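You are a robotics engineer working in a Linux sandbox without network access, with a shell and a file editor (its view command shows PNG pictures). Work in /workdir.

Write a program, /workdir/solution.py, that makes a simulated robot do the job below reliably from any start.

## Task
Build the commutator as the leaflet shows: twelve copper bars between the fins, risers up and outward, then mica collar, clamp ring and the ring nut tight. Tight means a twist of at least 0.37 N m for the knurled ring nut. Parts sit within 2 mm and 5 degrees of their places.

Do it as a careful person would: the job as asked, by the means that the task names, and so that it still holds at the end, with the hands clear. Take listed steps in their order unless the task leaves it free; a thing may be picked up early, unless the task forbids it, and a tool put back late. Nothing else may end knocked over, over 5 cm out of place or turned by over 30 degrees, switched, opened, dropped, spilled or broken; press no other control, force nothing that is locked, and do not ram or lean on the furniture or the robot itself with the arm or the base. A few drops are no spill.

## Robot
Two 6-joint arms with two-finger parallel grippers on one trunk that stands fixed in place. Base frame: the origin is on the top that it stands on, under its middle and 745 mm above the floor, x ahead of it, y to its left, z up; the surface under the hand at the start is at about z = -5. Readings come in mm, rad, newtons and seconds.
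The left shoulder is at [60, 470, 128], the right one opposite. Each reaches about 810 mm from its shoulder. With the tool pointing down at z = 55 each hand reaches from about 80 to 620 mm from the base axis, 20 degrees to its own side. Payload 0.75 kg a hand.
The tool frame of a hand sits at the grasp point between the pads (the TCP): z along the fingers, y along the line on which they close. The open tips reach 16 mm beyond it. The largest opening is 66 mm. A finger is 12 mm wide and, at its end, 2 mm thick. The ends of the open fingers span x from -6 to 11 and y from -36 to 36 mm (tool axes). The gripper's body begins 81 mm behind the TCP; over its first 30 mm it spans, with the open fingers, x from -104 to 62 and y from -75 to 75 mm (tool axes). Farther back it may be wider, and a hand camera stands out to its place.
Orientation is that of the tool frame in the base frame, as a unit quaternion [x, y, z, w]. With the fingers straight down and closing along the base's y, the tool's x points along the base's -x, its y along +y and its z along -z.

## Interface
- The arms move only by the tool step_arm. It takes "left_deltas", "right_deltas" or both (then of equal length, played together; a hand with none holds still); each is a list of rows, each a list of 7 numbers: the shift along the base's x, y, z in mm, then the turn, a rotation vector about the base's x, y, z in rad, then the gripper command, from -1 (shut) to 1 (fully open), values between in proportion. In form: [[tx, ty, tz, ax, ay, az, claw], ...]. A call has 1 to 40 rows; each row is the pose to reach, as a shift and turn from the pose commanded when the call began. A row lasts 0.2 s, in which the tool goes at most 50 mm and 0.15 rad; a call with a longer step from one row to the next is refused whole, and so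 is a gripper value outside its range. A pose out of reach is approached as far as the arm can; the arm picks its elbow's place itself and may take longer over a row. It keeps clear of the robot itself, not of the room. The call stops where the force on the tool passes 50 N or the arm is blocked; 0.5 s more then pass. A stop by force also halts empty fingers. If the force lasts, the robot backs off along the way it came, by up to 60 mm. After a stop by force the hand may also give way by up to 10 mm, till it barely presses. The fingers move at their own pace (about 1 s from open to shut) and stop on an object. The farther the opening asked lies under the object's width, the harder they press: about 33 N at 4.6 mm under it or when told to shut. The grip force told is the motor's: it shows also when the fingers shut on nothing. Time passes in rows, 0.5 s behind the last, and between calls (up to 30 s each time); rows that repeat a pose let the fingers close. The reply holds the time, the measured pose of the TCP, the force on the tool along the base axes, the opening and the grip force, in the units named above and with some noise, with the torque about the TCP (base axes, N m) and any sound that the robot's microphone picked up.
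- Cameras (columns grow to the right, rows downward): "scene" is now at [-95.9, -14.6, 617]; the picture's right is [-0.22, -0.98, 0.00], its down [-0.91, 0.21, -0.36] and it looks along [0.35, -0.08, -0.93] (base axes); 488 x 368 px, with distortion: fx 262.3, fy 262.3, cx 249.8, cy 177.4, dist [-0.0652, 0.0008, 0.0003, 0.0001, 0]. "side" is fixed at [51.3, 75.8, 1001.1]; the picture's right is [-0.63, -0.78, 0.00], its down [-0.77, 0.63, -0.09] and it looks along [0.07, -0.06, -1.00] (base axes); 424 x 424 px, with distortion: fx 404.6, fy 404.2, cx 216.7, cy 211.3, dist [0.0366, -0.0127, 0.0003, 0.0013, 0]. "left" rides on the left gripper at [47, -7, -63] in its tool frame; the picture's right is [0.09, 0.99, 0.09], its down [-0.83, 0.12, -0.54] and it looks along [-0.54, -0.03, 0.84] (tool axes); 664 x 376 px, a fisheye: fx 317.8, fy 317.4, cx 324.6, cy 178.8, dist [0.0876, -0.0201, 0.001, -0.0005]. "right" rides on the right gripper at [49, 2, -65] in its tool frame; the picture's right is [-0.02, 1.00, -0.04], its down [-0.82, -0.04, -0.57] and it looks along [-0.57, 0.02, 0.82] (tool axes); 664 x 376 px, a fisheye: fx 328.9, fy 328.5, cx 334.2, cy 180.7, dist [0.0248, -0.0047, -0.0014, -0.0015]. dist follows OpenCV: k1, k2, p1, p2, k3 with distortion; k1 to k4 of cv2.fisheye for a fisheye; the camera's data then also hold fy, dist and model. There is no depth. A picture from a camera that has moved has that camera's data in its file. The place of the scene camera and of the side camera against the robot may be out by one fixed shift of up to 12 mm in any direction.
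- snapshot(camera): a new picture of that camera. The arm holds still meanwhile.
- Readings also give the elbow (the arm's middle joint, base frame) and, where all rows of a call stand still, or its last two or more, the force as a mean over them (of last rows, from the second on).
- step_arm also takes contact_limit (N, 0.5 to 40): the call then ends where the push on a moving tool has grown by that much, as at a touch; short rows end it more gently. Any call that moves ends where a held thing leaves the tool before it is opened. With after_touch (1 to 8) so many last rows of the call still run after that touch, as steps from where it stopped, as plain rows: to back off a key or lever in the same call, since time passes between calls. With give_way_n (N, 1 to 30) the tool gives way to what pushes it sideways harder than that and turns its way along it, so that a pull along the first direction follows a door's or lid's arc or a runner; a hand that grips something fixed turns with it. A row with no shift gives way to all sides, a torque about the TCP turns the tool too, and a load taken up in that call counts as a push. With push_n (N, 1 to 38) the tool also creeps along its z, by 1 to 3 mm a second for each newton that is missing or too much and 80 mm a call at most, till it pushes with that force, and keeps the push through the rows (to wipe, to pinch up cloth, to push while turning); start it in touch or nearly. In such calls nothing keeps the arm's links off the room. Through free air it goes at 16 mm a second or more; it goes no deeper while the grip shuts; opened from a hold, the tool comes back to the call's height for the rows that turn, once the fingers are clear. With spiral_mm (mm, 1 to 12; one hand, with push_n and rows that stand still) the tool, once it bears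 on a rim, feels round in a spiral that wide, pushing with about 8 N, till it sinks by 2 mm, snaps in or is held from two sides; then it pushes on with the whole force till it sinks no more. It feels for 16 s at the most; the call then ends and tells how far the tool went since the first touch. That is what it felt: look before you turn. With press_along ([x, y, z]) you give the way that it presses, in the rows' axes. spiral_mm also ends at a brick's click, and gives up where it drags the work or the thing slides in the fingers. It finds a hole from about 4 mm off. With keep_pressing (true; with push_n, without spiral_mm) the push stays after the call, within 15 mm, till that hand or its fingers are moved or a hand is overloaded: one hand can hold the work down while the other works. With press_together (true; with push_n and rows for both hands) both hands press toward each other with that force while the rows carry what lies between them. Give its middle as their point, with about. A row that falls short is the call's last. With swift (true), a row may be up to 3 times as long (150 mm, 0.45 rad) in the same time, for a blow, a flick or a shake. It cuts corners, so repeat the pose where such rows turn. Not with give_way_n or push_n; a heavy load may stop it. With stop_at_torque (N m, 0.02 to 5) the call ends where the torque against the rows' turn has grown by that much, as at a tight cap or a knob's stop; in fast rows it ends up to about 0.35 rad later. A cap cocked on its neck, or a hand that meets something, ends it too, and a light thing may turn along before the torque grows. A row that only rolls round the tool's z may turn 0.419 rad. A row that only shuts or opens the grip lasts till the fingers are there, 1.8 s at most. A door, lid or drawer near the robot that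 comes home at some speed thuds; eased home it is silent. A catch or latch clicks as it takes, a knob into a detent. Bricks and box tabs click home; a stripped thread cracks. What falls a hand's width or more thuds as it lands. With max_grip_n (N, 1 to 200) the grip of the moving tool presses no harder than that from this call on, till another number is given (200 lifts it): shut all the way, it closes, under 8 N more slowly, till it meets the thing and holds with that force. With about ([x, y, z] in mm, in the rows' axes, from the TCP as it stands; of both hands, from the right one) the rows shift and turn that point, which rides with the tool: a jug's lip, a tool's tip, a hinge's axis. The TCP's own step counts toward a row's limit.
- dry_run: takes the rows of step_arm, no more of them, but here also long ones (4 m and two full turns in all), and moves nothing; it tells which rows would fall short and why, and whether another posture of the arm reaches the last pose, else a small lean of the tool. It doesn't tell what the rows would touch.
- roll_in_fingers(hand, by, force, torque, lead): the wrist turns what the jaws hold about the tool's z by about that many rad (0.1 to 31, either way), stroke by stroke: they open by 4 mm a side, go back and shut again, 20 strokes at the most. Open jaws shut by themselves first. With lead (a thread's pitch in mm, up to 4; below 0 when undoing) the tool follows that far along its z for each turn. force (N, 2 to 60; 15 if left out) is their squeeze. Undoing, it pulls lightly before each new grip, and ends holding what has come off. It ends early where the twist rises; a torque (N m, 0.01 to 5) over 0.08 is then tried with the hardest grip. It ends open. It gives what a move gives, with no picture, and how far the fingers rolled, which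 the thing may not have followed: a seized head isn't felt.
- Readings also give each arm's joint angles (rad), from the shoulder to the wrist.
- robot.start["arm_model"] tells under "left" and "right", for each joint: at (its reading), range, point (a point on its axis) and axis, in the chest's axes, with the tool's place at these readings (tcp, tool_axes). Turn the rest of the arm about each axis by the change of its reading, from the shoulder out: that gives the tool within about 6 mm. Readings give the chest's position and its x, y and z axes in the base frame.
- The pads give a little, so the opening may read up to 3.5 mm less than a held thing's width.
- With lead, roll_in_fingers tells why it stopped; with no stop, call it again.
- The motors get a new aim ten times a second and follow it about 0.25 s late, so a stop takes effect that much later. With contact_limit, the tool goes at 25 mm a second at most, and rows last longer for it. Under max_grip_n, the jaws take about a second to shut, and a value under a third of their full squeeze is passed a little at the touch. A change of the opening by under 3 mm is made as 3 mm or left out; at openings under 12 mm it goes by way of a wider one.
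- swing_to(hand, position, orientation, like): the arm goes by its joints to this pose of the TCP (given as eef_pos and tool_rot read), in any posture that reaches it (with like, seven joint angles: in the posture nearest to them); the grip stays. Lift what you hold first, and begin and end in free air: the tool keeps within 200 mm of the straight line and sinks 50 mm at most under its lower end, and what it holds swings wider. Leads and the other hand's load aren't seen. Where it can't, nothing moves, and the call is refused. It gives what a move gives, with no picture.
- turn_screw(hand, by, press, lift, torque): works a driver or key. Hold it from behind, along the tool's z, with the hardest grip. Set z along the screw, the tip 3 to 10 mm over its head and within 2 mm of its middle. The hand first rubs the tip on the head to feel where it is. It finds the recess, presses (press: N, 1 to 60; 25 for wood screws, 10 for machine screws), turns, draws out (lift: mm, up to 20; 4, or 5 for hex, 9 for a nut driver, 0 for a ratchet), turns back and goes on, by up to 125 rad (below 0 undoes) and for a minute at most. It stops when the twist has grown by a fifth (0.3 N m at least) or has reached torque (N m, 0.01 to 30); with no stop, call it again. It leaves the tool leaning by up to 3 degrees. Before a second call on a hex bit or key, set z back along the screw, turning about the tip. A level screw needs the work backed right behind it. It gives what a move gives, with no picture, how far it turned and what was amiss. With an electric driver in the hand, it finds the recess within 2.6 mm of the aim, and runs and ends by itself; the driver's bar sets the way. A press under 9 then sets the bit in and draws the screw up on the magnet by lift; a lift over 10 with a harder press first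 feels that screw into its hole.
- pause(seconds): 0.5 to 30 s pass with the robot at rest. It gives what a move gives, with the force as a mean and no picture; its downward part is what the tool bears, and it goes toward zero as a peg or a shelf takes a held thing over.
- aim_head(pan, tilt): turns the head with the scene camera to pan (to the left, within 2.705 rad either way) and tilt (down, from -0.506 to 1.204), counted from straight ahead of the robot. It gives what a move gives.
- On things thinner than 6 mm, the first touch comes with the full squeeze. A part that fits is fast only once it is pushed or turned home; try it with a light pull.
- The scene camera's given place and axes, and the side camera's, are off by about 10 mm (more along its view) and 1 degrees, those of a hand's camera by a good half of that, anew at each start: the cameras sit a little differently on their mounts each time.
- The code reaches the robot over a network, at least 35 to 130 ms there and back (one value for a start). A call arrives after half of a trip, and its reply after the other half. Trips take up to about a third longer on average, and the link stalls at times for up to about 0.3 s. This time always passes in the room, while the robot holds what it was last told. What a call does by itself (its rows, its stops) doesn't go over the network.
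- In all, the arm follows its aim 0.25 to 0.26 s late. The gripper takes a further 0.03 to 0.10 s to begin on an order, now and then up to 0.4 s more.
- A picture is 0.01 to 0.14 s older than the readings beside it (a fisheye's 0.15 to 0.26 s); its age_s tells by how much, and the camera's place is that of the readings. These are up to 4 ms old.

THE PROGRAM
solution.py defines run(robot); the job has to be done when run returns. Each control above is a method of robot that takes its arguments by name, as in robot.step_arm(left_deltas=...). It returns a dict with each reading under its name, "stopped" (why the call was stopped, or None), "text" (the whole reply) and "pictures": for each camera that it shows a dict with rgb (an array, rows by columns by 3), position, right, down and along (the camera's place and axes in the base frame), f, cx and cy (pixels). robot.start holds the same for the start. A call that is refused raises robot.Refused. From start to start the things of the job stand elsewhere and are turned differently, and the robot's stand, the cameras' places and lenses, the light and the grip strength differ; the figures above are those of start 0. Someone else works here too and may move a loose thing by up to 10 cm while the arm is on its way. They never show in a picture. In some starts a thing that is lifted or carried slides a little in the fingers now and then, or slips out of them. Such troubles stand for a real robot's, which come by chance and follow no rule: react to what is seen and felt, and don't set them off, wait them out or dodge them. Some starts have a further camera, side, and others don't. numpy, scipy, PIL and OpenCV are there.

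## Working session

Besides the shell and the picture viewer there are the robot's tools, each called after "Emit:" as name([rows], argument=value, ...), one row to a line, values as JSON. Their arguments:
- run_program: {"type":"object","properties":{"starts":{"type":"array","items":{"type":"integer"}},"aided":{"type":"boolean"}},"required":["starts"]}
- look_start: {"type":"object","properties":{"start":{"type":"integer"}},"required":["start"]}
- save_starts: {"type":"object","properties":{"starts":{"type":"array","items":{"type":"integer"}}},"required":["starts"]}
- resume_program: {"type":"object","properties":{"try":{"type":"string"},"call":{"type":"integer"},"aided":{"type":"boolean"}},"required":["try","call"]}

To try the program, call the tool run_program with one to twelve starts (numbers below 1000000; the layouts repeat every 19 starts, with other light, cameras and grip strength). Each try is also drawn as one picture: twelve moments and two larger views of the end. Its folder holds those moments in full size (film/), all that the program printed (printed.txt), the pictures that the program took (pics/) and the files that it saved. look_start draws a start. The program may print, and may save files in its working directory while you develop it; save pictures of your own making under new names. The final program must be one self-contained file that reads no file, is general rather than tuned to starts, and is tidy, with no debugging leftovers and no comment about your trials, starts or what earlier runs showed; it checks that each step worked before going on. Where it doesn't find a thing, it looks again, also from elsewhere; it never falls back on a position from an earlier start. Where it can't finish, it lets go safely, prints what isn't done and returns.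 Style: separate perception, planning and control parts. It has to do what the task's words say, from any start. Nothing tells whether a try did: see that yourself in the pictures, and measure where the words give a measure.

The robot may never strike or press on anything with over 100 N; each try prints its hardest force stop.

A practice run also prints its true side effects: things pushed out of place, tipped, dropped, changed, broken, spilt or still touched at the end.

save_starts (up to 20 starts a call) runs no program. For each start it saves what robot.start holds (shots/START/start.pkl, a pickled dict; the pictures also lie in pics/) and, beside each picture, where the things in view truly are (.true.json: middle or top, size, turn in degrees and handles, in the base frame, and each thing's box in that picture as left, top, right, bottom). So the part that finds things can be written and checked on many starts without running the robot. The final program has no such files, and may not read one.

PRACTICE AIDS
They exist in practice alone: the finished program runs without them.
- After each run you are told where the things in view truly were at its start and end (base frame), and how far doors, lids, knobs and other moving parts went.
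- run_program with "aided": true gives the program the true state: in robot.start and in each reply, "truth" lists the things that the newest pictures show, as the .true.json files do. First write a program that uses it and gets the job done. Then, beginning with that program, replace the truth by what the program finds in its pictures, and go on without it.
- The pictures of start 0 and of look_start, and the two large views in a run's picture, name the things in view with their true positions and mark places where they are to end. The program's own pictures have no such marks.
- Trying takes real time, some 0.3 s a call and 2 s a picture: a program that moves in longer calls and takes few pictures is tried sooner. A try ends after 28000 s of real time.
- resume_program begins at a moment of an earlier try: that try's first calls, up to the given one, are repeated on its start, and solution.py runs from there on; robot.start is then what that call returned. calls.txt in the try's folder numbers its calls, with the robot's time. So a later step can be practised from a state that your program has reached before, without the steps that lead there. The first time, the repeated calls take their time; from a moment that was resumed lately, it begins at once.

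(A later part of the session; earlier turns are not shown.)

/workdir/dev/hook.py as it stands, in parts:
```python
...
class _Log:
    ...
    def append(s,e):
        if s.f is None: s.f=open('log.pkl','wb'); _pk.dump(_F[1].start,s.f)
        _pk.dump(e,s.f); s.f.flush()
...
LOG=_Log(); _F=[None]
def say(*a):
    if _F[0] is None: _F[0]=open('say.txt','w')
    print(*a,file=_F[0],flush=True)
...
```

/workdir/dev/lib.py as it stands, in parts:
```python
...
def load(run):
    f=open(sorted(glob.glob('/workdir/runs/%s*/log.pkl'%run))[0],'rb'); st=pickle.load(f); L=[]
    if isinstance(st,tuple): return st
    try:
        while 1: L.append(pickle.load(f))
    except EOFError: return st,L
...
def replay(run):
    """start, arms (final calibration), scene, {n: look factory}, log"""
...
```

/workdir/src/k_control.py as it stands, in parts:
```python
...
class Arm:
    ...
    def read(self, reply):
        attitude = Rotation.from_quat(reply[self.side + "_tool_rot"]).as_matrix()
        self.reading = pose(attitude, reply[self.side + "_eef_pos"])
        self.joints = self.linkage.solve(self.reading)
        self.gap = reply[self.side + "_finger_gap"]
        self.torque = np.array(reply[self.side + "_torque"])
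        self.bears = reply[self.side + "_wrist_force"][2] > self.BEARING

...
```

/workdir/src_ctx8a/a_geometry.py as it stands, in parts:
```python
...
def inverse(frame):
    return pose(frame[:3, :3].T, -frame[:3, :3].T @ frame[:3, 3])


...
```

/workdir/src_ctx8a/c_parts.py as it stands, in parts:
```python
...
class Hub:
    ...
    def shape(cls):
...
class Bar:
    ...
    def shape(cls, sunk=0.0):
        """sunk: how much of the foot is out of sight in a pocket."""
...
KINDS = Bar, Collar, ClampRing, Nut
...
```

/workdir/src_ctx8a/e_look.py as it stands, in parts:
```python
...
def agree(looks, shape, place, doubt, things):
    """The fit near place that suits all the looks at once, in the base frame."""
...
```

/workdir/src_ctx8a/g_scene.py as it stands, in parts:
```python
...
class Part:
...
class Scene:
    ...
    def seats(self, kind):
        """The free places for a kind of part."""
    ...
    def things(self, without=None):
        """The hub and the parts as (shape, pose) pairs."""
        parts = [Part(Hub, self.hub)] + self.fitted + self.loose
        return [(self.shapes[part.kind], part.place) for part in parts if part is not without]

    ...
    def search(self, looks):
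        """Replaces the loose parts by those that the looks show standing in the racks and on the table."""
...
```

```bash
cd /workdir && dev/tr.sh 044_start45003 556 700 | grep -v " move " | head -60; grep -n "tumble" runs/044_start4500*/say.txt | cut -c1-170; sed -n '/^def tumble/,/^def /p' src/d_fit.py src/e_look.py; sed -n '/^class Collar/,/^class Nut/p' src/c_parts.py
```

```text
#557 INSPECT 
#557 RELEASE 
 #559 grip [43.] gap 42.9 pad [209. -23.6 61.9]
TROUBLE injected 12
#560 FREE
#560 RELEASE 
 #562 grip [51.] gap 50.9 pad [209. -22.7 82.7]
#563 SEEK mica collar
#563 SURVEY
#611 SEARCH 
#611 SUSPECTS mica collar 
 [[211.0, -14.0, 65.0], [213.0, -73.0, 66.0], [477.0, -119.0, 15.0], [142.0, 18.0, 66.0], [498.0, -118.0, 1.0]]
#611 CLOSE_VIEWS 
 examined [211. -14. 65.] 4
#623 SUSPECTS mica collar 
 [[208.0, -25.0, 63.0], [53.0, 117.0, -1.0], [94.0, 99.0, 15.0], [429.0, -30.0, 66.0], [506.0, 90.0, 15.0]]
#623 IDENTIFY mica collar 
 tumble 0.39 [208.2 -24.4 67.2 -0.1 0.4 59.7] lean 180
#623 CHOOSE mica collar 
 plan left 10000.0 [208.2 -24.4 67.2 -0.1 0.4 59.7] lean 180 tilt 45 slant 135 width 31.9 47 roll 2.07 RESCUE
TROUBLE a mica collar is out of reach
#623 FREE
#623 RELEASE 
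 #625 grip [66.] gap 65.8 pad [201.1 19.9 176.8]
#626 SEEK mica collar
#626 SURVEY
#672 SEARCH 
#672 SUSPECTS mica collar 
 [[215.0, -24.0, 65.0], [214.0, -95.0, 66.0], [215.0, 57.0, 67.0], [210.0, -75.0, 1.0], [111.0, -21.0, 66.0]]
#672 CLOSE_VIEWS 
 examined [215. -24. 65.] 4
#684 SUSPECTS mica collar 
 [[211.0, -24.0, 63.0], [52.0, 116.0, -0.0], [512.0, -123.0, 0.0], [500.0, -9.0, 2.0], [419.0, -21.0, 66.0]]
#684 IDENTIFY mica collar 
 tumble 0.42 [208.4 -24.5 67.5 -0.1 0.3 180.] lean 180
#684 CHOOSE mica collar 
 plan left 10000.0 [208.4 -24.5 67.5 -0.1 0.3 180.] lean 180 tilt 45 slant 135 width 31.9 47 roll -1.66 RESCUE
TROUBLE a mica collar is out of reach
#684 FREE
#684 RELEASE 
 #686 grip [66.] gap 65.8 pad [204. 6.5 177.]
#687 SEEK mica collar
#687 SURVEY
runs/044_start45003/say.txt:154:   tumble 0.55 [229.6  14.3  14.3   2.2  -1.5  57.9] lean 3
runs/044_start45003/say.txt:400:   tumble 0.53 [207.5 -68.   14.3   0.    1.  -92.4] lean 1
runs/044_start45003/say.txt:456:   tumble 0.43 [ 151.6 -226.    -3.2    0.8   -0.4    7.2] lean 1
runs/044_start45003/say.txt:645:   tumble 0.39 [208.2 -24.4  67.2  -0.1   0.4  59.7] lean 180
runs/044_start45003/say.txt:689:   tumble 0.42 [208.4 -24.5  67.5  -0.1   0.3 180. ] lean 180
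runs/044_start45003/say.txt:733:   tumble 0.41 [ 208.4  -24.3   67.4    0.3    0.1 -180. ] lean 180
runs/044_start45003/say.txt:777:   tumble 0.43 [208.3 -24.5  67.4   0.    0.5 180. ] lean 180
runs/044_start45003/say.txt:821:   tumble 0.40 [ 208.4  -24.2   67.6    0.3    0.2 -180. ] lean 180
runs/044_start45008/say.txt:151:   tumble 0.21 [ 263.8  -62.3   42.9  -17.4   16.2 -111.5] lean 155
runs/044_start45008/say.txt:153:   tumble 0.18 [277.6 -28.2  32.   41.8  38.9 148.4] lean 86
runs/044_start45008/say.txt:163:   tumble 0.13 [251.8 -37.1  70.9  -5.9  15.2 177.1] lean 163
runs/044_start45008/say.txt:165:   tumble 0.14 [246.4 -67.4  38.7  -3.7  56.6 178. ] lean 82
runs/044_start45008/say.txt:176:   tumble 0.48 [273.2  16.2  14.1   2.2   0.8  97.3] lean 2
runs/044_start45008/say.txt:412:   tumble 0.52 [ 248.   -47.8   14.3   -0.9   -3.4 -141.6] lean 4
runs/044_start45008/say.txt:584:   tumble 0.45 [ 279.4  -24.7   63.7    0.2    0.7 -179.9] lean 179
runs/044_start45008/say.txt:628:   tumble 0.43 [279.3 -24.7  63.5   0.4   0.5 -59.5] lean 179
runs/044_start45008/say.txt:672:   tumble 0.44 [279.4 -24.7  63.8   0.3   0.6  59.9] lean 179
runs/044_start45008/say.txt:716:   tumble 0.10 [ 269.1  -66.5   87.     5.7    3.6 -179.9] lean 173
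runs/044_start45008/say.txt:718:   tumble 0.11 [269.3 -63.9  68.7   1.  -10.5  60.3] lean 169
runs/044_start45008/say.txt:729:   tumble 0.09 [274.9  12.5  78.3  -4.2  55.3  93.9] lean 75
runs/044_start45008/say.txt:731:   tumble 0.23 [264.9  57.4  53.8   7.7 -55.2  85.3] lean 77
runs/044_start45008/say.txt:742:   tumble 0.10 [263.9 -64.5  72.7   2.1  -2.6 180. ] lean 177
runs/044_start45008/say.txt:744:   tumble 0.08 [261.5 -65.8  71.1 -10.7  -7.5  59.8] lean 167
runs/044_start45008/say.txt:754:   tumble 0.34 [280.2 -25.   47.7   0.7  -1.    0. ] lean 1
runs/044_start45008/say.txt:765:   tumble 0.12 [244.  107.5   1.5  53.2 -15.4 164.4] lean 105
runs/044_start45008/say.txt:779:   tumble 0.10 [205.8 129.6  -3.8  15.5 -21.8 120. ] lean 152
runs/044_start45008/say.txt:790:   tumble 0.14 [296.5 -81.3 -17.3  -7.9  50.  102.9] lean 62
runs/044_start45008/say.txt:873:   tumble 0.51 [ 279.8  -23.9   48.7    0.2   -0.2 -119.9] lean 0
runs/044_start45008/say.txt:940:   tumble 0.47 [279.9 -24.2  76.2  -0.6  -0.6  -0.1] lean 1
def tumble(looks, shape, places, doubt, things):
    """The best fit of a shape that lies about as one of the places says."""
    travels = grid((X, 16, 2), (Y, 16, 2), (Z, 12, 4))
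    found = []
    for place in places:
        scores = sum(look.sweep(shape, place, travels, 70) for look in looks)
        found.append((scores.max(), shift(*travels[scores.argmax()]) @ place))
    found = sorted(found, key=lambda candidate: -candidate[0])[:12 + len(places) // 60]
    return max((agree(looks, shape, place, doubt, things) for _, place in found), key=lambda fit: fit.score * fit.sight)


class Collar(Round):
    NAME, COLOUR = "mica collar", "amber"
    BORE, NECK, HEIGHT, RADIUS, FLANGE_TOP = 12.35, 15.7, 19.1, 35.3, 1.8
    SEAT = Hub.CORE_TOP


class ClampRing(Round):
    NAME, COLOUR = "clamp ring", "grey"
    BORE, NECK, HEIGHT, RADIUS, FLANGE_TOP = 16.35, 24.0, 23.2, 35.1, 5.3
    SEAT = Collar.SEAT + Collar.FLANGE_TOP


class Nut(Round):
```

```bash
cd /workdir && cat src/d_fit.py | sed -n '/^class Fit/,$p'; cat src/e_look.py; sed -n '/^class Round/,/^class Collar/p' src/c_parts.py; sed -n '/^class Nut/,/^class Hub/p' src/c_parts.py; ls runs/044_start45003/pics | sed -n '270,320p' | tr '\n' ' '
```

```text
class Fit:
    """A shape's pose in the camera's frame, the share of its edges that the picture bears out beyond
    chance, how much edge was in sight, and how well each of its own six directions is known.

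    A thing counts as still in its place from the score FAINT on, as found from SOUND on, and from SURE on
    there is no need to search any further.
    """

    FAINT, SOUND, SURE = 0.23, 0.3, 0.38

    def __init__(self, frame, score=0.0, sight=0.0, information=None):
        self.frame, self.score, self.sight = frame, score, sight
        self.information = np.zeros((6, 6)) if information is None else information


def stepped(frame, twist):
    """The frame moved by a twist that is given in its own axes."""
    return frame @ pose(rotation(twist[3:6]), twist[:3])


def root_of(information, floor):
    """Weights for a twist whose doubt is that of a fit plus a floor."""
    covariance = np.linalg.inv(information + 1e-6 * np.eye(6)) + np.diag(np.square(floor))
    return np.linalg.cholesky(np.linalg.inv(covariance)).T


def attraction(offsets, strength, expected, width):
    """For each edge sample, where the steps near its expected offset pull it, and how firmly."""
    pull = strength * np.exp(-0.5 * ((offsets - expected[:, None]) / width) ** 2)
    total = pull.sum(1)
    return (pull * offsets).sum(1) / np.maximum(total, 1e-9), total / (total + 0.25), pull.max(1)


def refine(view, shape, start, doubt, blockers=(), prior=None, widths=(3.0, 1.5, 0.9)):
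    """Draws the shape's edges onto the picture's. doubt: how far off the prior pose may be."""
    prior = start if prior is None else prior
    stiffness = np.diag(1 / np.asarray(doubt, float) ** 2)
    fit = Fit(start)
    for width in widths:
        frame = fit.frame
        _, points, pixels, normals, weights = view.edges(shape, frame, blockers)
        if len(points) < 12:
            return Fit(start)
        offsets, strength = view.steps(pixels, normals, 9)
        along = view.sensitivity(points, normals) @ frame[:3, :3]
        jacobian = np.c_[along, np.cross(apply(inverse(frame), points), along)]
        back = difference(inverse(frame) @ prior, np.eye(4))
        twist = np.zeros(6)
        for _ in range(10):
            target, firmness, support = attraction(offsets, strength, jacobian @ twist, width)
            weighted = jacobian.T * (weights * firmness / (2 * width) ** 2)
            twist = np.linalg.solve(weighted @ jacobian + stiffness, weighted @ target + stiffness @ back)
        support -= np.mean([attraction(offsets, strength, jacobian @ twist + aside, width)[2]
                            for aside in (-6.5, -4.5, -2.8, 2.8, 4.5, 6.5)], axis=0)
        fit = Fit(stepped(frame, twist), weights @ support / weights.sum(), weights.sum(), weighted @ jacobian)
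    return fit


def grid(*spans):
    """All combinations of steps along several (direction, half extent, step) spans."""
    points = np.zeros((1, 3))
    for direction, extent, step in spans:
        count = int(extent / step)
        points = (points[:, None] + np.outer(np.arange(-count, count + 1) * step, direction)).reshape(-1, 3)
    return points


def sweep(view, shape, frame, travels, blockers=(), samples=160):
    """How well the shape's edges lie on the picture's after each of the travels."""
    _, points, pixels, normals, weights = view.edges(shape, frame, blockers)
    if len(points) < 12:
        return np.zeros(len(travels))
    chosen = np.searchsorted(np.cumsum(weights), (np.arange(samples) + 0.5) / samples * weights.sum())
    chosen, repeats = np.unique(chosen, return_counts=True)
    points, pixels, normals = points[chosen], pixels[chosen], normals[chosen]
    bins = np.round(np.arctan2(normals[:, 1], normals[:, 0]) / np.pi * View.BINS).astype(int) % View.BINS
    rates = np.stack([view.project(points + axis / 2) - view.project(points - axis / 2) for axis in (X, Y, Z)], 1)
    places = travels.astype(np.float32) @ rates.astype(np.float32) + pixels[:, None].astype(np.float32)
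    total = np.zeros(len(travels))
    for k in np.unique(bins):
        total += repeats[bins == k] @ cv2.remap(view.edge_maps()[k], places[bins == k], None, cv2.INTER_NEAREST)
    return total / samples / 100


def locate(view, shape, expected, doubt, blockers=(), keep=4):
    """Finds a shape within about twice the doubt of its expected pose."""
    distance = length(expected[:3, 3])
    ray = expected[:3, 3] / distance
    side = unit(np.cross(ray, Y))
    pixel = distance / view.focal[0]
    radius = length(shape.points[:, :2]).mean()
    spread = 2 * max(doubt[:3])
    step = max(2 * pixel, spread / 30)
    across = grid((side, spread, step), (np.cross(ray, side), spread, step))
    candidates = []
    for spin in grid((Z, min(2 * doubt[5], np.pi), 4 * pixel / radius)):
        for depth in grid((ray, spread, 4 * pixel * distance / radius)):
            frame = shift(*depth) @ expected @ pose(rotation(spin))
            scores = sweep(view, shape, frame, across, blockers)
            strain = (((across + depth) @ expected[:3, :3] / (np.array(doubt[:3]) + 4 * pixel)) ** 2).sum(1)
            scores -= 0.002 * strain
            candidates.append((scores.max(), shift(*across[scores.argmax()]) @ frame))
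    starts = [frame for _, frame in sorted(candidates, key=lambda c: -c[0])[:keep]]
    fits = [refine(view, shape, frame, doubt, blockers, expected) for frame in starts]
    return max(fits, key=lambda fit: fit.score * fit.sight / (fit.sight + 10))


# ======================================================================================
# Perception: finding things in the base frame
# ======================================================================================


class Look(View):
    """A picture from a hand's camera. Things that may stand in the way are (shape, pose) pairs."""

    TILE, RANGE = 30.0, 420.0

    def __init__(self, picture, arm):
        super().__init__(picture)
        self.arm, self.joints, self.fingers = arm, arm.joints, Fingers.solid(arm.gap)
        pixels = np.mgrid[2:self.size[0]:4, 2:self.size[1]:4].T
        hidden = self.fingers.hides(arm.mount[:3, 3], apply(arm.mount, 500 * self.rays(pixels)), 1.0)
        self.clear = cv2.resize(np.uint8(~hidden).reshape(pixels.shape[:2]), tuple(self.size))
        tones = np.log(cv2.GaussianBlur(np.asarray(picture["rgb"], np.float32), (0, 0), 0.7) + 12)
        tints = np.diff(tones, axis=2)
        tints -= np.median(tints[self.clear > 0][::16], axis=0)
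        masks = {"copper": (tints @ [-2, 1] > 0.25) & (tints[..., 0] < -0.2),
                 "amber": tints.sum(2) < -0.3, "grey": tints.sum(2) > -0.3}
        self.colours = {name: mask * self.clear for name, mask in masks.items()}

    @property
    def tool(self):
        return self.arm.linkage.forward(self.joints + self.arm.offsets)

    @property
    def camera(self):
        return self.tool @ self.arm.mount

    def blockers(self, things):
        back = inverse(self.camera)
        return [(self.fingers, inverse(self.arm.mount), 0.8)] + [(shape, back @ frame, 0.3) for shape, frame in things]

    def find(self, shape, expected, doubt, things=(), method=locate):
        camera = self.camera
        fit = method(self, shape, inverse(camera) @ expected, doubt, self.blockers(things))
        fit.place = camera @ fit.frame
        return fit

    def share(self, mask, points):
        """For each group of points, the share that falls on a mask."""
        points = apply(inverse(self.camera), points)
        pixels = self.project(points.reshape(-1, 3)).reshape(points.shape[:-1] + (2,))
        return (self.sample(mask, pixels) * self.inside(pixels)).mean(-1)

    def distance(self, points):
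        return length(points - self.camera[:3, 3])

    def shows(self, points, share):
        """For each group of points, whether it is near enough and that share of it is in clear view."""
        return (self.share(self.clear, points) > share) & (self.distance(points[:, 0]) < self.RANGE)

    def sweep(self, shape, place, travels, samples):
        back = inverse(self.camera)
        return sweep(self, shape, back @ place, travels @ back[:3, :3].T, samples=samples)

    def scan(self, shape, attitudes, tiles):
        """The best (score, pose) of the shape on each level tile, over all its attitudes."""
        travels = grid((X, self.TILE / 2, 1.5), (Y, self.TILE / 2, 1.5))
        found = []
        for tile in tiles:
            scores = np.array([self.sweep(shape, shift(*tile) @ attitude, travels, 100) for attitude in attitudes])
            attitude, travel = np.unravel_index(scores.argmax(), scores.shape)
            found.append((scores.max(), shift(*tile + travels[travel]) @ attitudes[attitude]))
        return found

    def votes(self, colour, points, things):
        """For each point, how much of the colour shows round it beside the things, and how much could."""
        free = self.clear.copy()
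        for shape, place in things:
            corners = apply(inverse(self.camera) @ place, shape.points[::3])
            if corners[:, 2].min() > 20:
                cv2.fillConvexPoly(free, cv2.convexHull(np.int32(self.project(corners))), 0)
        free = np.float32(cv2.erode(free, np.ones((5, 5))))
        masks = [cv2.GaussianBlur(mask, (0, 0), 7) for mask in (free * self.colours[colour], free)]
        batches = np.array_split(points[:, None], len(points) // 30000 + 1)
        return [np.concatenate([self.share(mask, batch) for batch in batches]) * (self.distance(points) < self.RANGE)
                for mask in masks]


def distinct(candidates, spacing, middle=(0, 0, 0)):
    """The best of the (score, pose) candidates in each neighbourhood, best first."""
    kept = []
    for score, frame in sorted(candidates, key=lambda candidate: -candidate[0]):
        if all(length(apply(frame, middle) - apply(other, middle)) > spacing for _, other in kept):
            kept.append((score, frame))
    return kept


def all_attitudes(spins, step=15 * DEG):
    """Turns that point a shape's z every way, each with so many spins about it."""
    attitudes = []
    for tilt in np.arange(0, np.pi + step / 2, step):
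        count = max(1, round(2 * np.pi * np.sin(tilt) / step))
        attitudes += [turn(Z, 2 * np.pi * i / count) @ turn(Y, tilt) @ turn(Z, 2 * np.pi * (j + i / 2) / spins)
                      for i, j in itertools.product(range(count), range(spins))]
    return attitudes


def agree(looks, shape, place, doubt, things):
    """The fit near place that suits all the looks at once, in the base frame."""
    for share in (1, 1, 0.3, 0.1):
        fits = [look.find(shape, place, share * doubt, things, refine) for look in looks]
        roots = [root_of(fit.information, [0.5] * 3 + [0.005] * 3) for fit in fits]
        pulls = [root @ difference(inverse(place) @ fit.place, np.eye(4)) for root, fit in zip(roots, fits)]
        twist = np.linalg.lstsq(np.vstack(roots + [np.diag(1 / doubt)]), np.ravel(pulls + [np.zeros(6)]), rcond=None)[0]
        place = stepped(place, twist)
    sight = sum(fit.sight for fit in fits) + 30
    return Fit(place, sum(fit.score * fit.sight for fit in fits) / sight, sight)


def tumble(looks, shape, places, doubt, things):
    """The best fit of a shape that lies about as one of the places says."""
    travels = grid((X, 16, 2), (Y, 16, 2), (Z, 12, 4))
    found = []
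    for place in places:
        scores = sum(look.sweep(shape, place, travels, 70) for look in looks)
        found.append((scores.max(), shift(*travels[scores.argmax()]) @ place))
    found = sorted(found, key=lambda candidate: -candidate[0])[:12 + len(places) // 60]
    return max((agree(looks, shape, place, doubt, things) for _, place in found), key=lambda fit: fit.score * fit.sight)


class Round:
    """A part that goes over the shaft. Origin on its axis at its underside."""

    BORE = NECK = HEIGHT = RADIUS = FLANGE_TOP = 0.0

    @classmethod
    def middle(cls):
        return Z * cls.HEIGHT / 2

    @classmethod
    def body(cls):
        """Points that show the part's colour."""
        s = Shape(4.0)
        s.circle((cls.BORE + cls.RADIUS) / 2, cls.FLANGE_TOP or cls.HEIGHT)
        return s.points

    @classmethod
    def shape(cls):
        s = Shape(1.5)
        s.circle(cls.BORE, cls.HEIGHT)
        s.circle(cls.NECK, cls.HEIGHT)
        s.circle(cls.BORE, 0, weight=0.3)
        s.circle(cls.NECK, cls.FLANGE_TOP, weight=0.5)
        s.wall(cls.NECK, cls.FLANGE_TOP, cls.HEIGHT)
        s.tube(cls.BORE, cls.NECK, 0, cls.HEIGHT)
        if cls.FLANGE_TOP:
            s.circle(cls.RADIUS, cls.FLANGE_TOP)
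            s.circle(cls.RADIUS, 0)
            s.tube(cls.BORE, cls.RADIUS, 0, cls.FLANGE_TOP)
        return s


class Collar(Round):
class Nut(Round):
    NAME, COLOUR = "ring nut", "grey"
    PITCH = 1.5
    BORE, NECK, HEIGHT, RADIUS = 12.0, 22.5, 12.5, 22.5
    SEAT = ClampRing.SEAT + ClampRing.HEIGHT


KINDS = Bar, Collar, ClampRing, Nut


class Fingers:
    """In the tool's frame."""

    PAD = np.array([3.0, 0.0, 11.0])
    OPEN = 66.0
    BODY_RADIUS, BODY_BACK = 128.0, 81.0

    @staticmethod
    def shape(gap):
        """The edges that the hand's camera sees."""
        s = Shape(1.2)
        for side in (-1, 1):
            far, near, outer, far_back, near_back, outer_back, recess = [
                np.array([x, side * (gap / 2 + y), z]) for x, y, z in
                ((-1.08, 0, 16), (8.79, 0, 15.9), (8.79, 1.55, 15.9), (-21.4, 5.6, -40), (16.5, 4, -24),
                 (17.5, 20.8, -28), (6.9, 4, -24))]
            s.line(far, near, outer, weight=3)
            s.line(far, far_back)
            s.line(outer, outer_back)
            if gap > 20:
                s.line(near, near_back, weight=0.5)
                s.line(far, recess, weight=0.5)
        return s

    @staticmethod
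    def solid(gap):
        s = Shape()
        for side in (-1, 1):
            for sections in ((((-1.1, 8.8), (0, 1.6), 16), ((-31, 25), (8.5, 38), -68)),
                             (((-10, 18), (20, 32), -29), ((-10, 21), (20, 52), -40), ((-30, 25), (20, 70), -80))):
                s.hull([[x, side * (gap / 2 + y), z] for xs, ys, z in sections for x in xs for y in ys])
        return s

    @staticmethod
    def bulk(gap):
        """Points on the outside of the fingers, the camera and the gripper's body."""
        fingers = [np.linspace([x0, side * (gap / 2 + 2), 16], [x1, side * min(gap / 2 + 48, 75), -81], 18)
                   for x0, x1 in ((-1, -31), (9, 25)) for side in (-1, 1)]
        camera = grid((X, 18, 18), (Y, 20, 20)) + [50, 0, -55]
        return np.vstack(fingers + [camera, grid((X, 83, 41.5), (Y, 75, 37.5)) + [-21, 0, -81]])


548_right.png 551_right.json 551_right.png 558_right.json 558_right.png 567_right.json 567_right.png 570_right.json 570_right.png 573_right.json 573_right.png 579_right.json 579_right.png 590_right.json 590_right.png 593_right.json 593_right.png 596_right.json 596_right.png 604_right.json 604_right.png 622_right.json 622_right.png 625_right.json 625_right.png 628_right.json 628_right.png 630_right.json 630_right.png 633_right.json 633_right.png 636_right.json 636_right.png 638_right.json 638_right.png 640_right.json 640_right.png 643_right.json 643_right.png 647_left.json 647_left.png 650_left.json 650_left.png 653_left.json 653_left.png 655_left.json 655_left.png 657_left.json 657_left.png 660_left.json 660_left.png 
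```

```bash
cd /workdir && cat src/i_plan.py; cat dev/show.py
```

```text
# ======================================================================================
# Planning: grips, and which arm takes what where
# ======================================================================================


def width(kind, scale):
    """Across the usual grip. A bar is held between its step and its riser's end."""
    return scale * (Bar.RISER - Bar.STEP if kind is Bar else 2 * kind.NECK)


def pinch(x, z, facing, tilt):
    """The tool in a part's frame, with the pads at (x, 0, z). At a facing of 0 degrees they close along y."""
    return shift(x, 0, z) @ turn(Z, facing * DEG) @ turn(Y, tilt * DEG) @ DOWN @ shift(*-Fingers.PAD)


def grips(kind, scale, tilt):
    """The grips in which a part can be fitted."""
    if kind is Bar:
        clear_of_step = scale * Bar.HEIGHT - 4.5 + 5 * abs(np.sin(tilt * DEG))
        return [pinch(scale * (Bar.STEP + Bar.RISER) / 2, clear_of_step, facing, tilt) for facing in (-90, 90)]
    return [pinch(0, scale * kind.HEIGHT - (4 if kind is Nut else 8), 0, tilt)]


def holds(kind, scale):
    """(width, grip) for all the ways to pick up a part that has fallen over."""
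    found = [(width(kind, scale), grip) for tilt in range(-45, 46, 15) for grip in grips(kind, scale, tilt)]
    if kind is not Bar:
        wall, middle = scale * (kind.RADIUS - kind.BORE), scale * (kind.RADIUS + kind.BORE) / 2
        return found + [(wall, pinch(middle, 4, facing, tilt)) for facing in (-90, 90) for tilt in (160, 180, 200)]
    across, deep, long = 2 * scale * Bar.HALF_WIDTH, 1 - scale * Bar.INNER, scale * Bar.HEIGHT
    found += [(long, shift(-3, 0, long / 2) @ turn(X, np.pi / 2) @ pinch(0, 0, 0, tilt)) for tilt in range(0, 360, 15)]
    for facing, side, tilt in itertools.product((0, 180), (-1, 1), (20, 45, 65, 85, 105, 130, 160)):
        found += [(across, pinch(-2, z, facing, side * tilt)) for z in (12, 22, long - 7)]
        if tilt > 80:
            found += [(deep, pinch(1 - deep / 2, z, facing + 90, side * tilt) @ shift(z=-2)) for z in (12, 22)]
    return found


def spins(kind):
    """The turns that make no difference to this kind of part."""
    return [turn(Z, angle) for angle in np.arange(1 if kind is Bar else 16) * np.pi / 8]


def slant(tool):
    """How far the tool is from pointing down."""
    return lean(tool @ DOWN)


class Plan:
    """The arm takes the part, turned by spin, with the grip, and brings it to the seat if there is one.

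    A part that is held from above can be stood upright; one that is held from below can be handed over.
    """

    def __init__(self, arm, part, spin, grip, wide, spare=16.0):
        self.arm, self.part, self.spin, self.grip = arm, part, spin, grip
        self.width, self.opening = wide, min(wide + spare, Fingers.OPEN)
        self.seat, self.cost = None, 0.0
        self.pinched, self.leaning = apply(grip, Fingers.PAD), slant(grip) > 20 * DEG
        high = self.pinched[2] > part.kind.middle()[2]
        self.from_above, self.from_below = high and slant(grip) < 55 * DEG, not high and slant(grip) > 95 * DEG

    @property
    def pick(self):
        return self.part.place @ self.spin @ self.grip

    def close_at(self, tool):
        """Notes the grip that comes of closing the fingers at this pose, which centres the part between them."""
        grip = inverse(self.part.place @ self.spin) @ tool
        self.grip = grip @ shift(y=apply(inverse(grip), self.pinched)[1])


def cheapest(plans):
    return min(plans, key=lambda plan: plan.cost)


class Planner:
    EASY, DETOUR, AWKWARD, IMPOSSIBLE = 4.0, 11.0, 15.0, 1e4
    MAST, BERTH, BASE = 30.0, 180.0, 100.0
    FAR_SIDE, OUTER_SIDE = 440.0, 525.0
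    ELBOW_ROOM, FOLDED = 40.0, 190.0
    TOURS = (((350, 370, 90, 15), (290, 220, 45, 0), (290, 280, -90, 0), (260, 190, -90, 15), (290, 160, -45, 0),
              (290, 70, 90, 0), (230, 160, 90, 15), (110, 190, 135, 15), (110, 160, 220, 0)),
             ((260, 310, 90, 15), (230, 250, 90, 15), (110, 160, 180, 0), (170, 250, 45, 15), (140, 130, -45, 15),
              (290, 70, -45, 0), (350, 100, -90, 15), (290, 280, -45, 0), (320, 220, 0, 0)))

    def __init__(self, arms, head):
        self.arms, self.mast = arms, unit(np.array(head))
        self.tried = np.zeros((0, 4, 4))

    def nearest(self, point):
        return min(self.arms, key=lambda arm: length(point - arm.linkage.shoulder))

    def between_bases(self, points):
        return all(length(points[:, :2] - arm.linkage.shoulder[:2]).min() > self.BASE
                   and (points[:, 1] * arm.outward).max() < self.OUTER_SIDE for arm in self.arms)

    def strain(self, arm, tool, opening, scene=None, without=None, rise=70.0):
        """How awkward a pose is, with a rise from there: near the arm's limits, or close to the things round it.

        The room is only known to be free over the robot's own stand, so the elbow keeps within that.
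        """
        joints, raised = arm.joints_for(tool), shift(z=rise) @ tool
        slack = min(arm.linkage.slack(tool), arm.linkage.slack(raised))
        spare = np.minimum(joints - arm.linkage.limits[:, 0], arm.linkage.limits[:, 1] - joints).min()
        if slack < 6 or spare < 0.15:
            return self.IMPOSSIBLE
        hand = apply(tool, Fingers.bulk(opening))
        ground, gaps = scene.clearances(hand, without) if scene else (np.inf, np.zeros(0))
        if ground < -4 or gaps.min(initial=0) < 0:
            return self.IMPOSSIBLE
        from_mast = length(np.cross(hand, self.mast)).min() - self.MAST
        elbow_room = self.ELBOW_ROOM - arm.linkage.overhang(arm.joints_for(raised))
        unfolded = arm.linkage.span(tool) - self.FOLDED
        margins = np.r_[slack / 30, unfolded / 30, spare / 0.4, from_mast / 25, elbow_room / 30, ground / 6, gaps / 6]
        return (5 * (np.minimum(margins - 1, 0) ** 2).sum() + (max(hand[:, 0].max() - self.FAR_SIDE, 0) / 100) ** 2
                + 0.02 * joints[5] ** 2)

    # ------------------------------------------------------------------------------ where to look from

    @staticmethod
    def lookout(arm, x, y, yaw=90, tilt=0):
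        """A high pose on the arm's own side; at a yaw of 90 degrees its camera looks toward the other side."""
        return shift(x, y * arm.outward, 200) @ turn(Z, -arm.outward * yaw * DEG) @ DOWN @ turn(Y, tilt * DEG)

    def parking(self, arm):
        return self.lookout(arm, 340, 370)

    def survey(self, arm, count):
        """Poses from which the hand's camera sees the arm's half of the table; others each second time."""
        return [self.lookout(arm, *stop) for stop in self.TOURS[count % 2]]

    @staticmethod
    def facing(arm, point):
        """A level frame at the point whose x leads away from the arm's shoulder."""
        way = point - arm.linkage.shoulder
        return shift(*point) @ turn(Z, np.arctan2(way[1], way[0]))

    def hub_views(self, arm, hub):
        over = self.facing(arm, hub[:3, 3] + 120 * Z) @ turn(Y, -18 * DEG)
        return [over @ turn(X, side * DEG) @ turn(Z, roll * DEG) @ shift(-15) @ DOWN
                for roll, side in ((0, 0), (-100, 15), (100, -15))]

    def close_views(self, arm, point, scene):
        """Up to four poses from which the hand's camera sees a point from different sides."""
        aim, options = apply(arm.mount, [0, -30, 200]), []
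        for tilt, height, roll in itertools.product((0, 20, 40), (0, 30), range(-135, 136, 15)):
            attitude = turn(Y, -tilt * DEG) @ turn(Z, roll * DEG) @ DOWN
            view = self.facing(arm, point + height * Z) @ attitude @ shift(*-aim)
            hand = apply(view, Fingers.bulk(Fingers.OPEN))
            if (hand[:, 0].max() < self.FAR_SIDE + 30 and self.between_bases(hand)
                    and self.strain(arm, view, Fingers.OPEN, scene, rise=0) < self.EASY):
                options.append((-tilt - height / 3, view))
        return sorted((view for _, view in distinct(options, 100, arm.mount[:3, 3])[:4]),
                      key=lambda view: arm.joints_for(view)[5])

    # ------------------------------------------------------------------------------ what to do next

    def priced(self, plan, scene, extra):
        """A pick that has been tried before, and is still called for, costs more."""
        repeats = np.all(np.abs(self.tried - plan.pick) < [0.15, 0.15, 0.15, 6], axis=(1, 2)).sum()
        plan.cost = extra + 6 * repeats + self.strain(plan.arm, plan.pick, plan.opening, scene, plan.part)
        return plan

    def note(self, plan):
        self.tried = np.concatenate([self.tried, [plan.pick]])

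    def choose(self, scene, kind, busy):
        """The next plan for a kind of part.

        One that has fallen goes first, unless the others are in its way; so does one that needs a leaning grip.
        """
        rescues = [self.rescue(scene, part) for part in scene.parts(kind) if part.fallen]
        standing = [part for part in scene.parts(kind) if not part.fallen]
        if rescues and (cheapest(rescues).cost < self.AWKWARD or not standing):
            return cheapest(rescues)

        def rank(plan):
            return scene.in_rack(plan.part), plan.cost + 20 * (plan.arm is not busy) - 3 * plan.leaning

        best = min(self.pairing(scene, kind, standing), key=rank)
        if best.cost < self.AWKWARD:
            return best
        rescue = self.rescue(scene, best.part)
        return best if best.cost < rescue.cost + self.DETOUR else rescue

    def put(self, scene, plan, seat):
        """The strain and the part's pose for the easiest way to bring it to a seat.

        Fingers that lean far over a fitted bar would come to rest on it before their own part is down.
        """
        options = []
        for place in (seat @ spin for spin in spins(plan.part.kind)):
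            tool = place @ plan.grip
            over = apply(tool, Fingers.PAD - 40 * Z)[:2]
            rests = plan.leaning and any(length(part.place[:2, 3] - over) < 15 for part in scene.fitted)
            options.append((self.strain(plan.arm, tool, plan.opening) + 8 * rests, place))
        return min(options, key=lambda option: option[0])

    def pairing(self, scene, kind, parts):
        """A plan for each of the parts, such that all of them together are as easy as can be."""
        seats, wide, options = scene.seats(kind), width(kind, scene.scale), {}
        ways = [((tilt / 25) ** 2, grip) for tilt in (0, -15, 15, -30, 30) for grip in grips(kind, scene.scale, tilt)]
        for arm, (cost, grip) in itertools.product(self.arms, ways):
            picks = [cheapest(self.priced(Plan(arm, part, spin, grip, wide), scene, cost) for spin in spins(kind))
                     for part in parts]
            puts = [self.put(scene, picks[0], seat) for seat in seats]
            for (i, pick), (j, (strain, seat)) in itertools.product(enumerate(picks), enumerate(puts)):
                plan, start = copy.copy(pick), pick.part.middle
                plan.seat = seat
                plan.cost += strain + (length(seat[:3, 3] - start) + length(start - arm.linkage.shoulder)) / 100
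                options[i, j] = cheapest([plan, options.get((i, j), plan)])
        costs = [[options[i, j].cost for j in range(len(seats))] for i in range(len(parts))]
        return [options[pair] for pair in zip(*linear_sum_assignment(costs))]

    def rescue(self, scene, part):
        """The easiest way to pick up a part that has fallen over, if only to lay it down in a better place."""
        plans = []
        for arm, (wide, grip), spin, spare in itertools.product(self.arms, holds(part.kind, scene.scale),
                                                                spins(part.kind), (15, 8)):
            plan = Plan(arm, part, spin, grip, wide, spare)
            plan.cost = self.IMPOSSIBLE
            if slant(plan.pick) < 55 * DEG:
                far = length(part.middle - arm.linkage.shoulder)
                self.priced(plan, scene, (slant(plan.pick) / (22 * DEG)) ** 2 + (15 - spare) / 4 + far / 400)
            if plan.cost < self.IMPOSSIBLE and not plan.from_above:
                plan.cost += self.handover(scene, plan).cost if plan.from_below else self.DETOUR
            plans.append(plan)
        return cheapest(plans)

    def handover(self, scene, plan):
        """The other arm's plan to take over the part in the air, where both hands lean toward each other alike."""
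        kind, taker = plan.part.kind, next(arm for arm in self.arms if arm is not plan.arm)
        options = []
        for grip in grips(kind, scene.scale, 0):
            across = unit(plan.grip[:3, 2] - grip[:3, 2])
            down = grip[:3, 2] if kind is Bar else -grip[:3, 0]
            attitude = Rotation.align_vectors([taker.outward * Y, -Z], [across, down], [100, 1])[0].as_matrix()
            part = Part(kind, pose(attitude, [280, 0, scene.table + 250]) @ shift(*-kind.middle()))
            options.append(self.priced(Plan(taker, part, np.eye(4), grip, width(kind, scene.scale)), None,
                                       self.strain(plan.arm, part.place @ plan.grip, plan.opening)))
        return cheapest(options)

    def clearing(self, scene, plan):
        """Where to set a held part down: on free table near the hub, and upright if its grip allows it.

        Otherwise it is laid so that it is easy to take in a better grip.
        The whole hand keeps short of the table's far side, where the leaflet stands.
        """
        kind = plan.part.kind
        attitude = np.eye(4) if plan.from_above else pose((plan.part.place @ plan.spin)[:3, :3])
        resting = shift(z=-apply(attitude, scene.shapes[kind].points)[:, 2].min()) @ attitude
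        spots, obstacles = grid((X, 100, 20), (Y, 400, 20)) + [240, 0, scene.table], scene.obstacles()
        room = (length(spots[:, None, :2] - obstacles[:, :2]) - obstacles[:, 2]).min(1)
        costs = (np.minimum(room - 55, 0) / 6) ** 2 + length(spots - scene.hub[:3, 3]) / 100
        costs += (np.maximum(spots[:, 0] + Fingers.BODY_RADIUS - self.FAR_SIDE, 0) / 15) ** 2
        for base in [np.zeros(2)] + [arm.linkage.shoulder[:2] for arm in self.arms]:
            costs += (np.minimum(length(spots[:, :2] - base) - self.BERTH, 0) / 20) ** 2
        for arm in (plan.arm, self.nearest(scene.hub[:3, 3])):
            costs += [(min(arm.linkage.slack(shift(*spot + 130 * Z) @ DOWN) - 35, 0) / 5) ** 2 for spot in spots]
        options = []
        for yaw in range(0, 360, 30):
            places = {k: shift(*spots[k]) @ turn(Z, yaw * DEG) @ resting for k in costs.argsort()[:20]}
            options += distinct([(-costs[k] - self.strain(plan.arm, place @ plan.grip, plan.opening, scene), place)
                                 for k, place in places.items()], 50)[:2]
        if not plan.from_above:
            options = [(merit - self.rescue(scene, Part(kind, place)).cost, place) for merit, place in options]
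        return max(options, key=lambda option: option[0])[1]

    def route(self, start, goal, obstacles, hang, radius):
        """Waypoints up, across and down. hang and radius: the room that the hand's load needs under the tool."""
        ends = np.array([start[:2, 3], goal[:2, 3]])
        wide = ends * np.maximum(self.BERTH / length(ends), 1)[:, None]
        corners = [ends[0], *wide, ends[1]]
        track = np.vstack([np.linspace(a, b, 30) for a, b in zip(corners, corners[1:])])
        aside = (length(track[:, None] - obstacles[:, :2]) - obstacles[:, 2]).min(0)
        tilt = max(slant(start), slant(goal))
        droop = Fingers.BODY_RADIUS * np.sin(tilt) - Fingers.BODY_BACK * np.cos(tilt)
        clear = max(obstacles[aside < radius, 3].max(initial=0) + hang,
                    obstacles[aside < 1.5 * Fingers.BODY_RADIUS, 3].max(initial=0) + droop + 10)
        points = [pose(frame[:3, :3], [*corner, max(clear, frame[2, 3])])
                  for frame, corner in zip((start, start, goal, goal), corners)]
        points = [start, *points, goal]
        return [b for a, b in zip(points, points[1:]) if length(difference(a, b)) > 0.01] or [goal]


# show.py run cols scale n1 n2 ... : pictures of calls with the fitted edges
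import sys,pickle,glob,cv2,numpy as np
RUN,cols,sc=sys.argv[1],int(sys.argv[2]),float(sys.argv[3])
exec(open('/workdir/dev/lib.py').read()); st,LOG=load(RUN)
ims=[]
for a in sys.argv[4:]:
    plain=a.endswith('p'); a=a.rstrip('p'); crop=None
    if ':' in a: a,*crop=a.split(':'); crop=[int(c) for c in crop]
    n=int(a)
    r=[r for k,_,r,m in LOG if k=='snapshot' and m==n][0]; name,p=list(r['pictures'].items())[0]
    im=((p['rgb'][...,::-1]/255.)**0.75*255).astype(np.uint8); im=cv2.resize(im,None,fx=sc,fy=sc,interpolation=cv2.INTER_CUBIC if sc>1 else cv2.INTER_AREA)
    for i,f in enumerate([f for k,f,_,m in LOG if k=='fit' and m==n and not plain]):
        for q in f['px']: cv2.circle(im,tuple(np.round(((q+0.5)*sc-0.5)*16).astype(int)),10 if sc>1.5 else 3,[(0,255,0),(255,255,0),(0,255,255),(255,0,255)][i%4],-1,cv2.LINE_AA,4)
    if name in('left','right'): im=np.ascontiguousarray(im[::-1,::-1])
    if crop: im=cv2.getRectSubPix(im,(int(crop[2]*sc),int(crop[3]*sc)),(crop[0]*sc+.5,crop[1]*sc+.5))
    cv2.putText(im,a,(4,16),0,0.5,(0,255,255),1); ims.append(im)
H=max(i.shape[0] for i in ims);W=max(i.shape[1] for i in ims)
ims=[np.pad(i,((0,H-i.shape[0]),(0,W-i.shape[1]),(0,0))) for i in ims]
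while len(ims)%cols: ims.append(np.zeros_like(ims[0]))
cv2.imwrite('/workdir/tmp/a.png',np.vstack([np.hstack(ims[i:i+cols]) for i in range(0,len(ims),cols)]))
```

```bash
cd /workdir && cat dev/lib.py; python - <<'EOF'
RUN='044_start45003'
exec(open('/workdir/dev/lib.py').read()); st,LOG=load(RUN)
ns=[m for k,_,r,m in LOG if k=='snapshot' and 611<m<=623]; print(ns)
import os; os.system('python dev/show.py %s 2 1.2 '%RUN+' '.join(map(str,ns)))
EOF
```

```text
import glob,pickle,numpy as np,cv2,json,time
np.set_printoptions(suppress=True,linewidth=200,precision=3)
for f in sorted(glob.glob('/workdir/src/*.py')): exec(compile(open(f).read(),f,'exec'))
def snaps(run):
    out=[]
    for k,r in pickle.load(open(glob.glob(f'/workdir/runs/{run}*/log.pkl')[0],'rb')):
        if k=='snap':
            v=View(list(r['pictures'].values())[0]); v.r=r; v.tag=r['tag']; v.side=r['side']; v.raw=list(r['pictures'].values())[0]['rgb']; out.append(v)
    return out
def draw(v,items,sc=2,crop=None,blockers=(),text=None,gamma=0.7):
    im=((np.asarray(getattr(v,'raw',v.rgb))[...,::-1]/255.)**gamma*255).astype(np.uint8)
    im=cv2.resize(im,None,fx=sc,fy=sc,interpolation=cv2.INTER_CUBIC)
    allp=[]
    for n,(sh,fr) in enumerate(items):
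        px=v.edges(sh,fr,blockers)[2]; allp.append(px)
        for p in px: cv2.circle(im,tuple(np.round(((p+0.5)*sc-0.5)*16).astype(int)),12 if sc>1.5 else 6,[(0,255,0),(255,255,0),(0,255,255),(255,0,255)][n%4],-1,cv2.LINE_AA,4)
    if crop:
        c=(allp[0].min(0)+allp[0].max(0))/2*sc if len(allp) and len(allp[0]) else v.centre*sc
        im=cv2.getRectSubPix(im,crop,tuple(float(round(x))+.5 for x in c))
    if v.fisheye: im=np.ascontiguousarray(im[::-1,::-1])
    if text: cv2.putText(im,text,(4,16),0,0.5,(0,255,255),1)
    return im
def sheet(ims,cols,out='/workdir/tmp/a.png'):
    ims=list(ims)
    while len(ims)%cols: ims.append(np.zeros_like(ims[0]))
    cv2.imwrite(out,np.vstack([np.hstack(ims[i:i+cols]) for i in range(0,len(ims),cols)]))
def load(run):
    f=open(sorted(glob.glob('/workdir/runs/%s*/log.pkl'%run))[0],'rb'); st=pickle.load(f); L=[]
    if isinstance(st,tuple): return st
    try:
        while 1: L.append(pickle.load(f))
    except EOFError: return st,L
def survey(run):
    st,LOG=load(run)
    class Rb: start=st
    arms={s:Arm(Rb,s) for s in('left','right')}; cal=Calibration(list(arms.values()))
    for s,a in arms.items(): cal.see_fingers(a,View(st['pictures'][s]))
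    V=[]
    for i,(k,kw,r,n) in enumerate(LOG):
        if k=='view' and kw['tag']=='survey':
            a=arms[kw['side']]; p=LOG[i-1][2]['pictures'][a.side]; a.joints=kw['joints']; a.gap=kw['gap']; v=Look(p,a); v.raw=p['rgb']; v.n=n; V.append(v)
    return st,cal,V
def truth(s):
    T={}
    for cam in ('scene','side','left','right'):
        try: th=json.load(open(f'/workdir/shots/{s}/pics/000_{cam}.true.json'))['things']
        except Exception: continue
        for t in th: T[(t['name'],tuple(t['centre']))]=t
    return list(T.values())
def replay(run):
    """start, arms (final calibration), scene, {n: look factory}, log"""
    st,LOG=load(run)
    class Rb: start=st
    arms={s:Arm(Rb,s) for s in('left','right')}
    c=[kw for k,kw,r,n in LOG if k=='cal'][-1]
    for s,a in arms.items(): a.offsets,a.mount=c['arms'][s]
    pics={n:r['pictures'] for k,kw,r,n in LOG if k=='snapshot'}; views={n:kw for k,kw,r,n in LOG if k=='view'}
    def look(n):
        kw=views[n]; a=arms[kw['side']]; a.joints=kw['joints']; a.gap=kw['gap']; v=Look(pics[n][a.side],a); v.raw=pics[n][a.side]['rgb']; v.n=n; return v
    return Scene(c['hub'],c['scale']),views,look,LOG
NM={Collar:'mica',ClampRing:'steel',Nut:'knur',Bar:'copper'}
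[617, 619, 621, 623]
```

View /workdir/tmp/a.png

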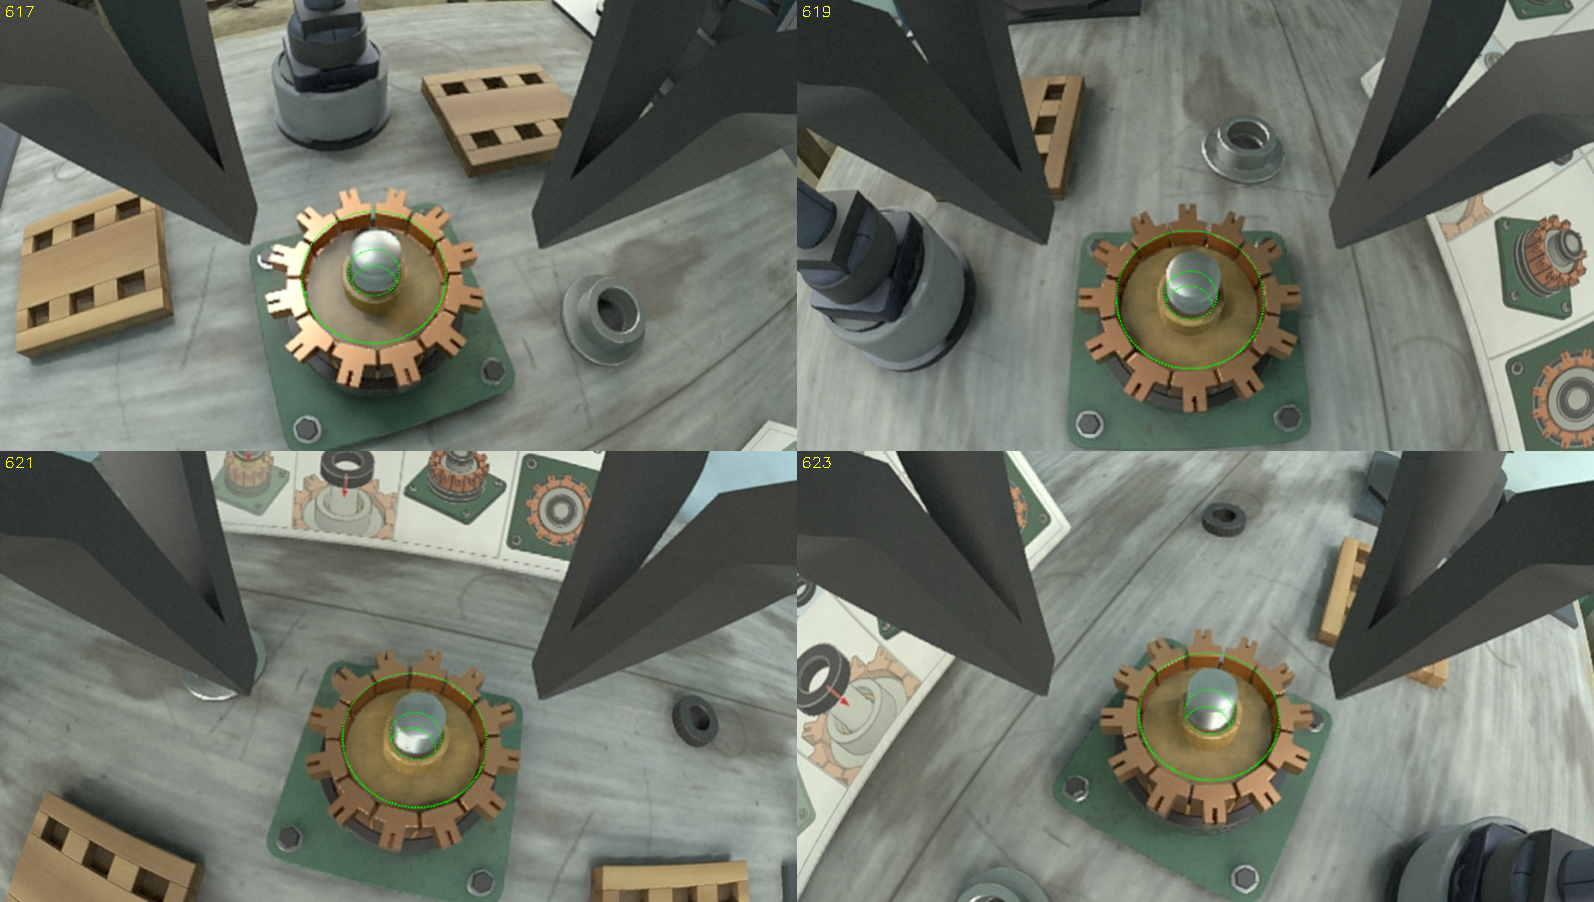

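```bash
cd /workdir && grep -c "IDENTIFY mica" runs/*/say.txt | grep -v ":0"; grep -c "IDENTIFY clamp" runs/*/say.txt | grep -v ":0"; cat > tmp/s9.py <<'EOF'
import glob,re,numpy as np,collections
D=collections.defaultdict(list)
for f in sorted(glob.glob('runs/0[234]*/say.txt')):
    on=False
    for l in open(f):
        if re.match(r'#\d+ [A-Z]',l) and 'RELEASE' not in l: on='INSPECT' in l
        m=re.search(r'find (\d+) score (\S+) sight (\d+)',l)
        if on and m: D[m[1]].append(float(m[2]))
for k,v in D.items(): print(k,len(v),np.percentile(v,[0,2,10,50,100]).round(2))
EOF
python tmp/s9.py; python - <<'EOF'
exec(open('/workdir/dev/lib.py').read())
print({k.__name__:len(k.shape().points) for k in (Hub,*KINDS)})
import re
for RUN in ('044_start45003','044_start45008'):
    sc,views,look,LOG=replay(RUN)
    sc.fitted=[Part(Bar,s) for s in sc.seats(Bar)]
    ns=sorted({int(m) for m in re.findall(r'#(\d+) IDENTIFY mica',open(f'runs/{RUN}/say.txt').read())})
    for n in ns:
        L=[look(m) for m in views if n-8<m<=n]
        f=agree(L,sc.shapes[Collar],sc.seats(Collar)[0],np.array([2,2,2,.03,.03,.001]),sc.things())
        g=agree(L,sc.shapes[ClampRing],sc.seats(ClampRing)[0],np.array([2,2,2,.03,.03,.001]),sc.things())
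        print(RUN,n,len(L),round(f.score,2),round(f.sight),(inverse(sc.seats(Collar)[0])@f.place)[:3,3].round(1),'| ring (absent)',round(g.score,2),(inverse(sc.seats(ClampRing)[0])@g.place)[:3,3].round(1))
EOF
```

```text
runs/044_start45003/say.txt:5
runs/044_start45008/say.txt:13
runs/030_start31001/say.txt:1
runs/032_start38000/say.txt:1
runs/044_start45008/say.txt:1
2007 1023 [0.31 0.39 0.43 0.49 0.64]
494 824 [0.49 0.52 0.56 0.62 0.75]
532 67 [0.38 0.4  0.44 0.5  0.56]
632 66 [0.4  0.41 0.45 0.49 0.61]
288 66 [0.34 0.36 0.39 0.45 0.63]
{'Hub': 2007, 'Bar': 494, 'Collar': 532, 'ClampRing': 632, 'Nut': 288}Traceback (most recent call last):
  File "<stdin>", line 12, in <module>
AttributeError: 'Fit' object has no attribute 'place'
```

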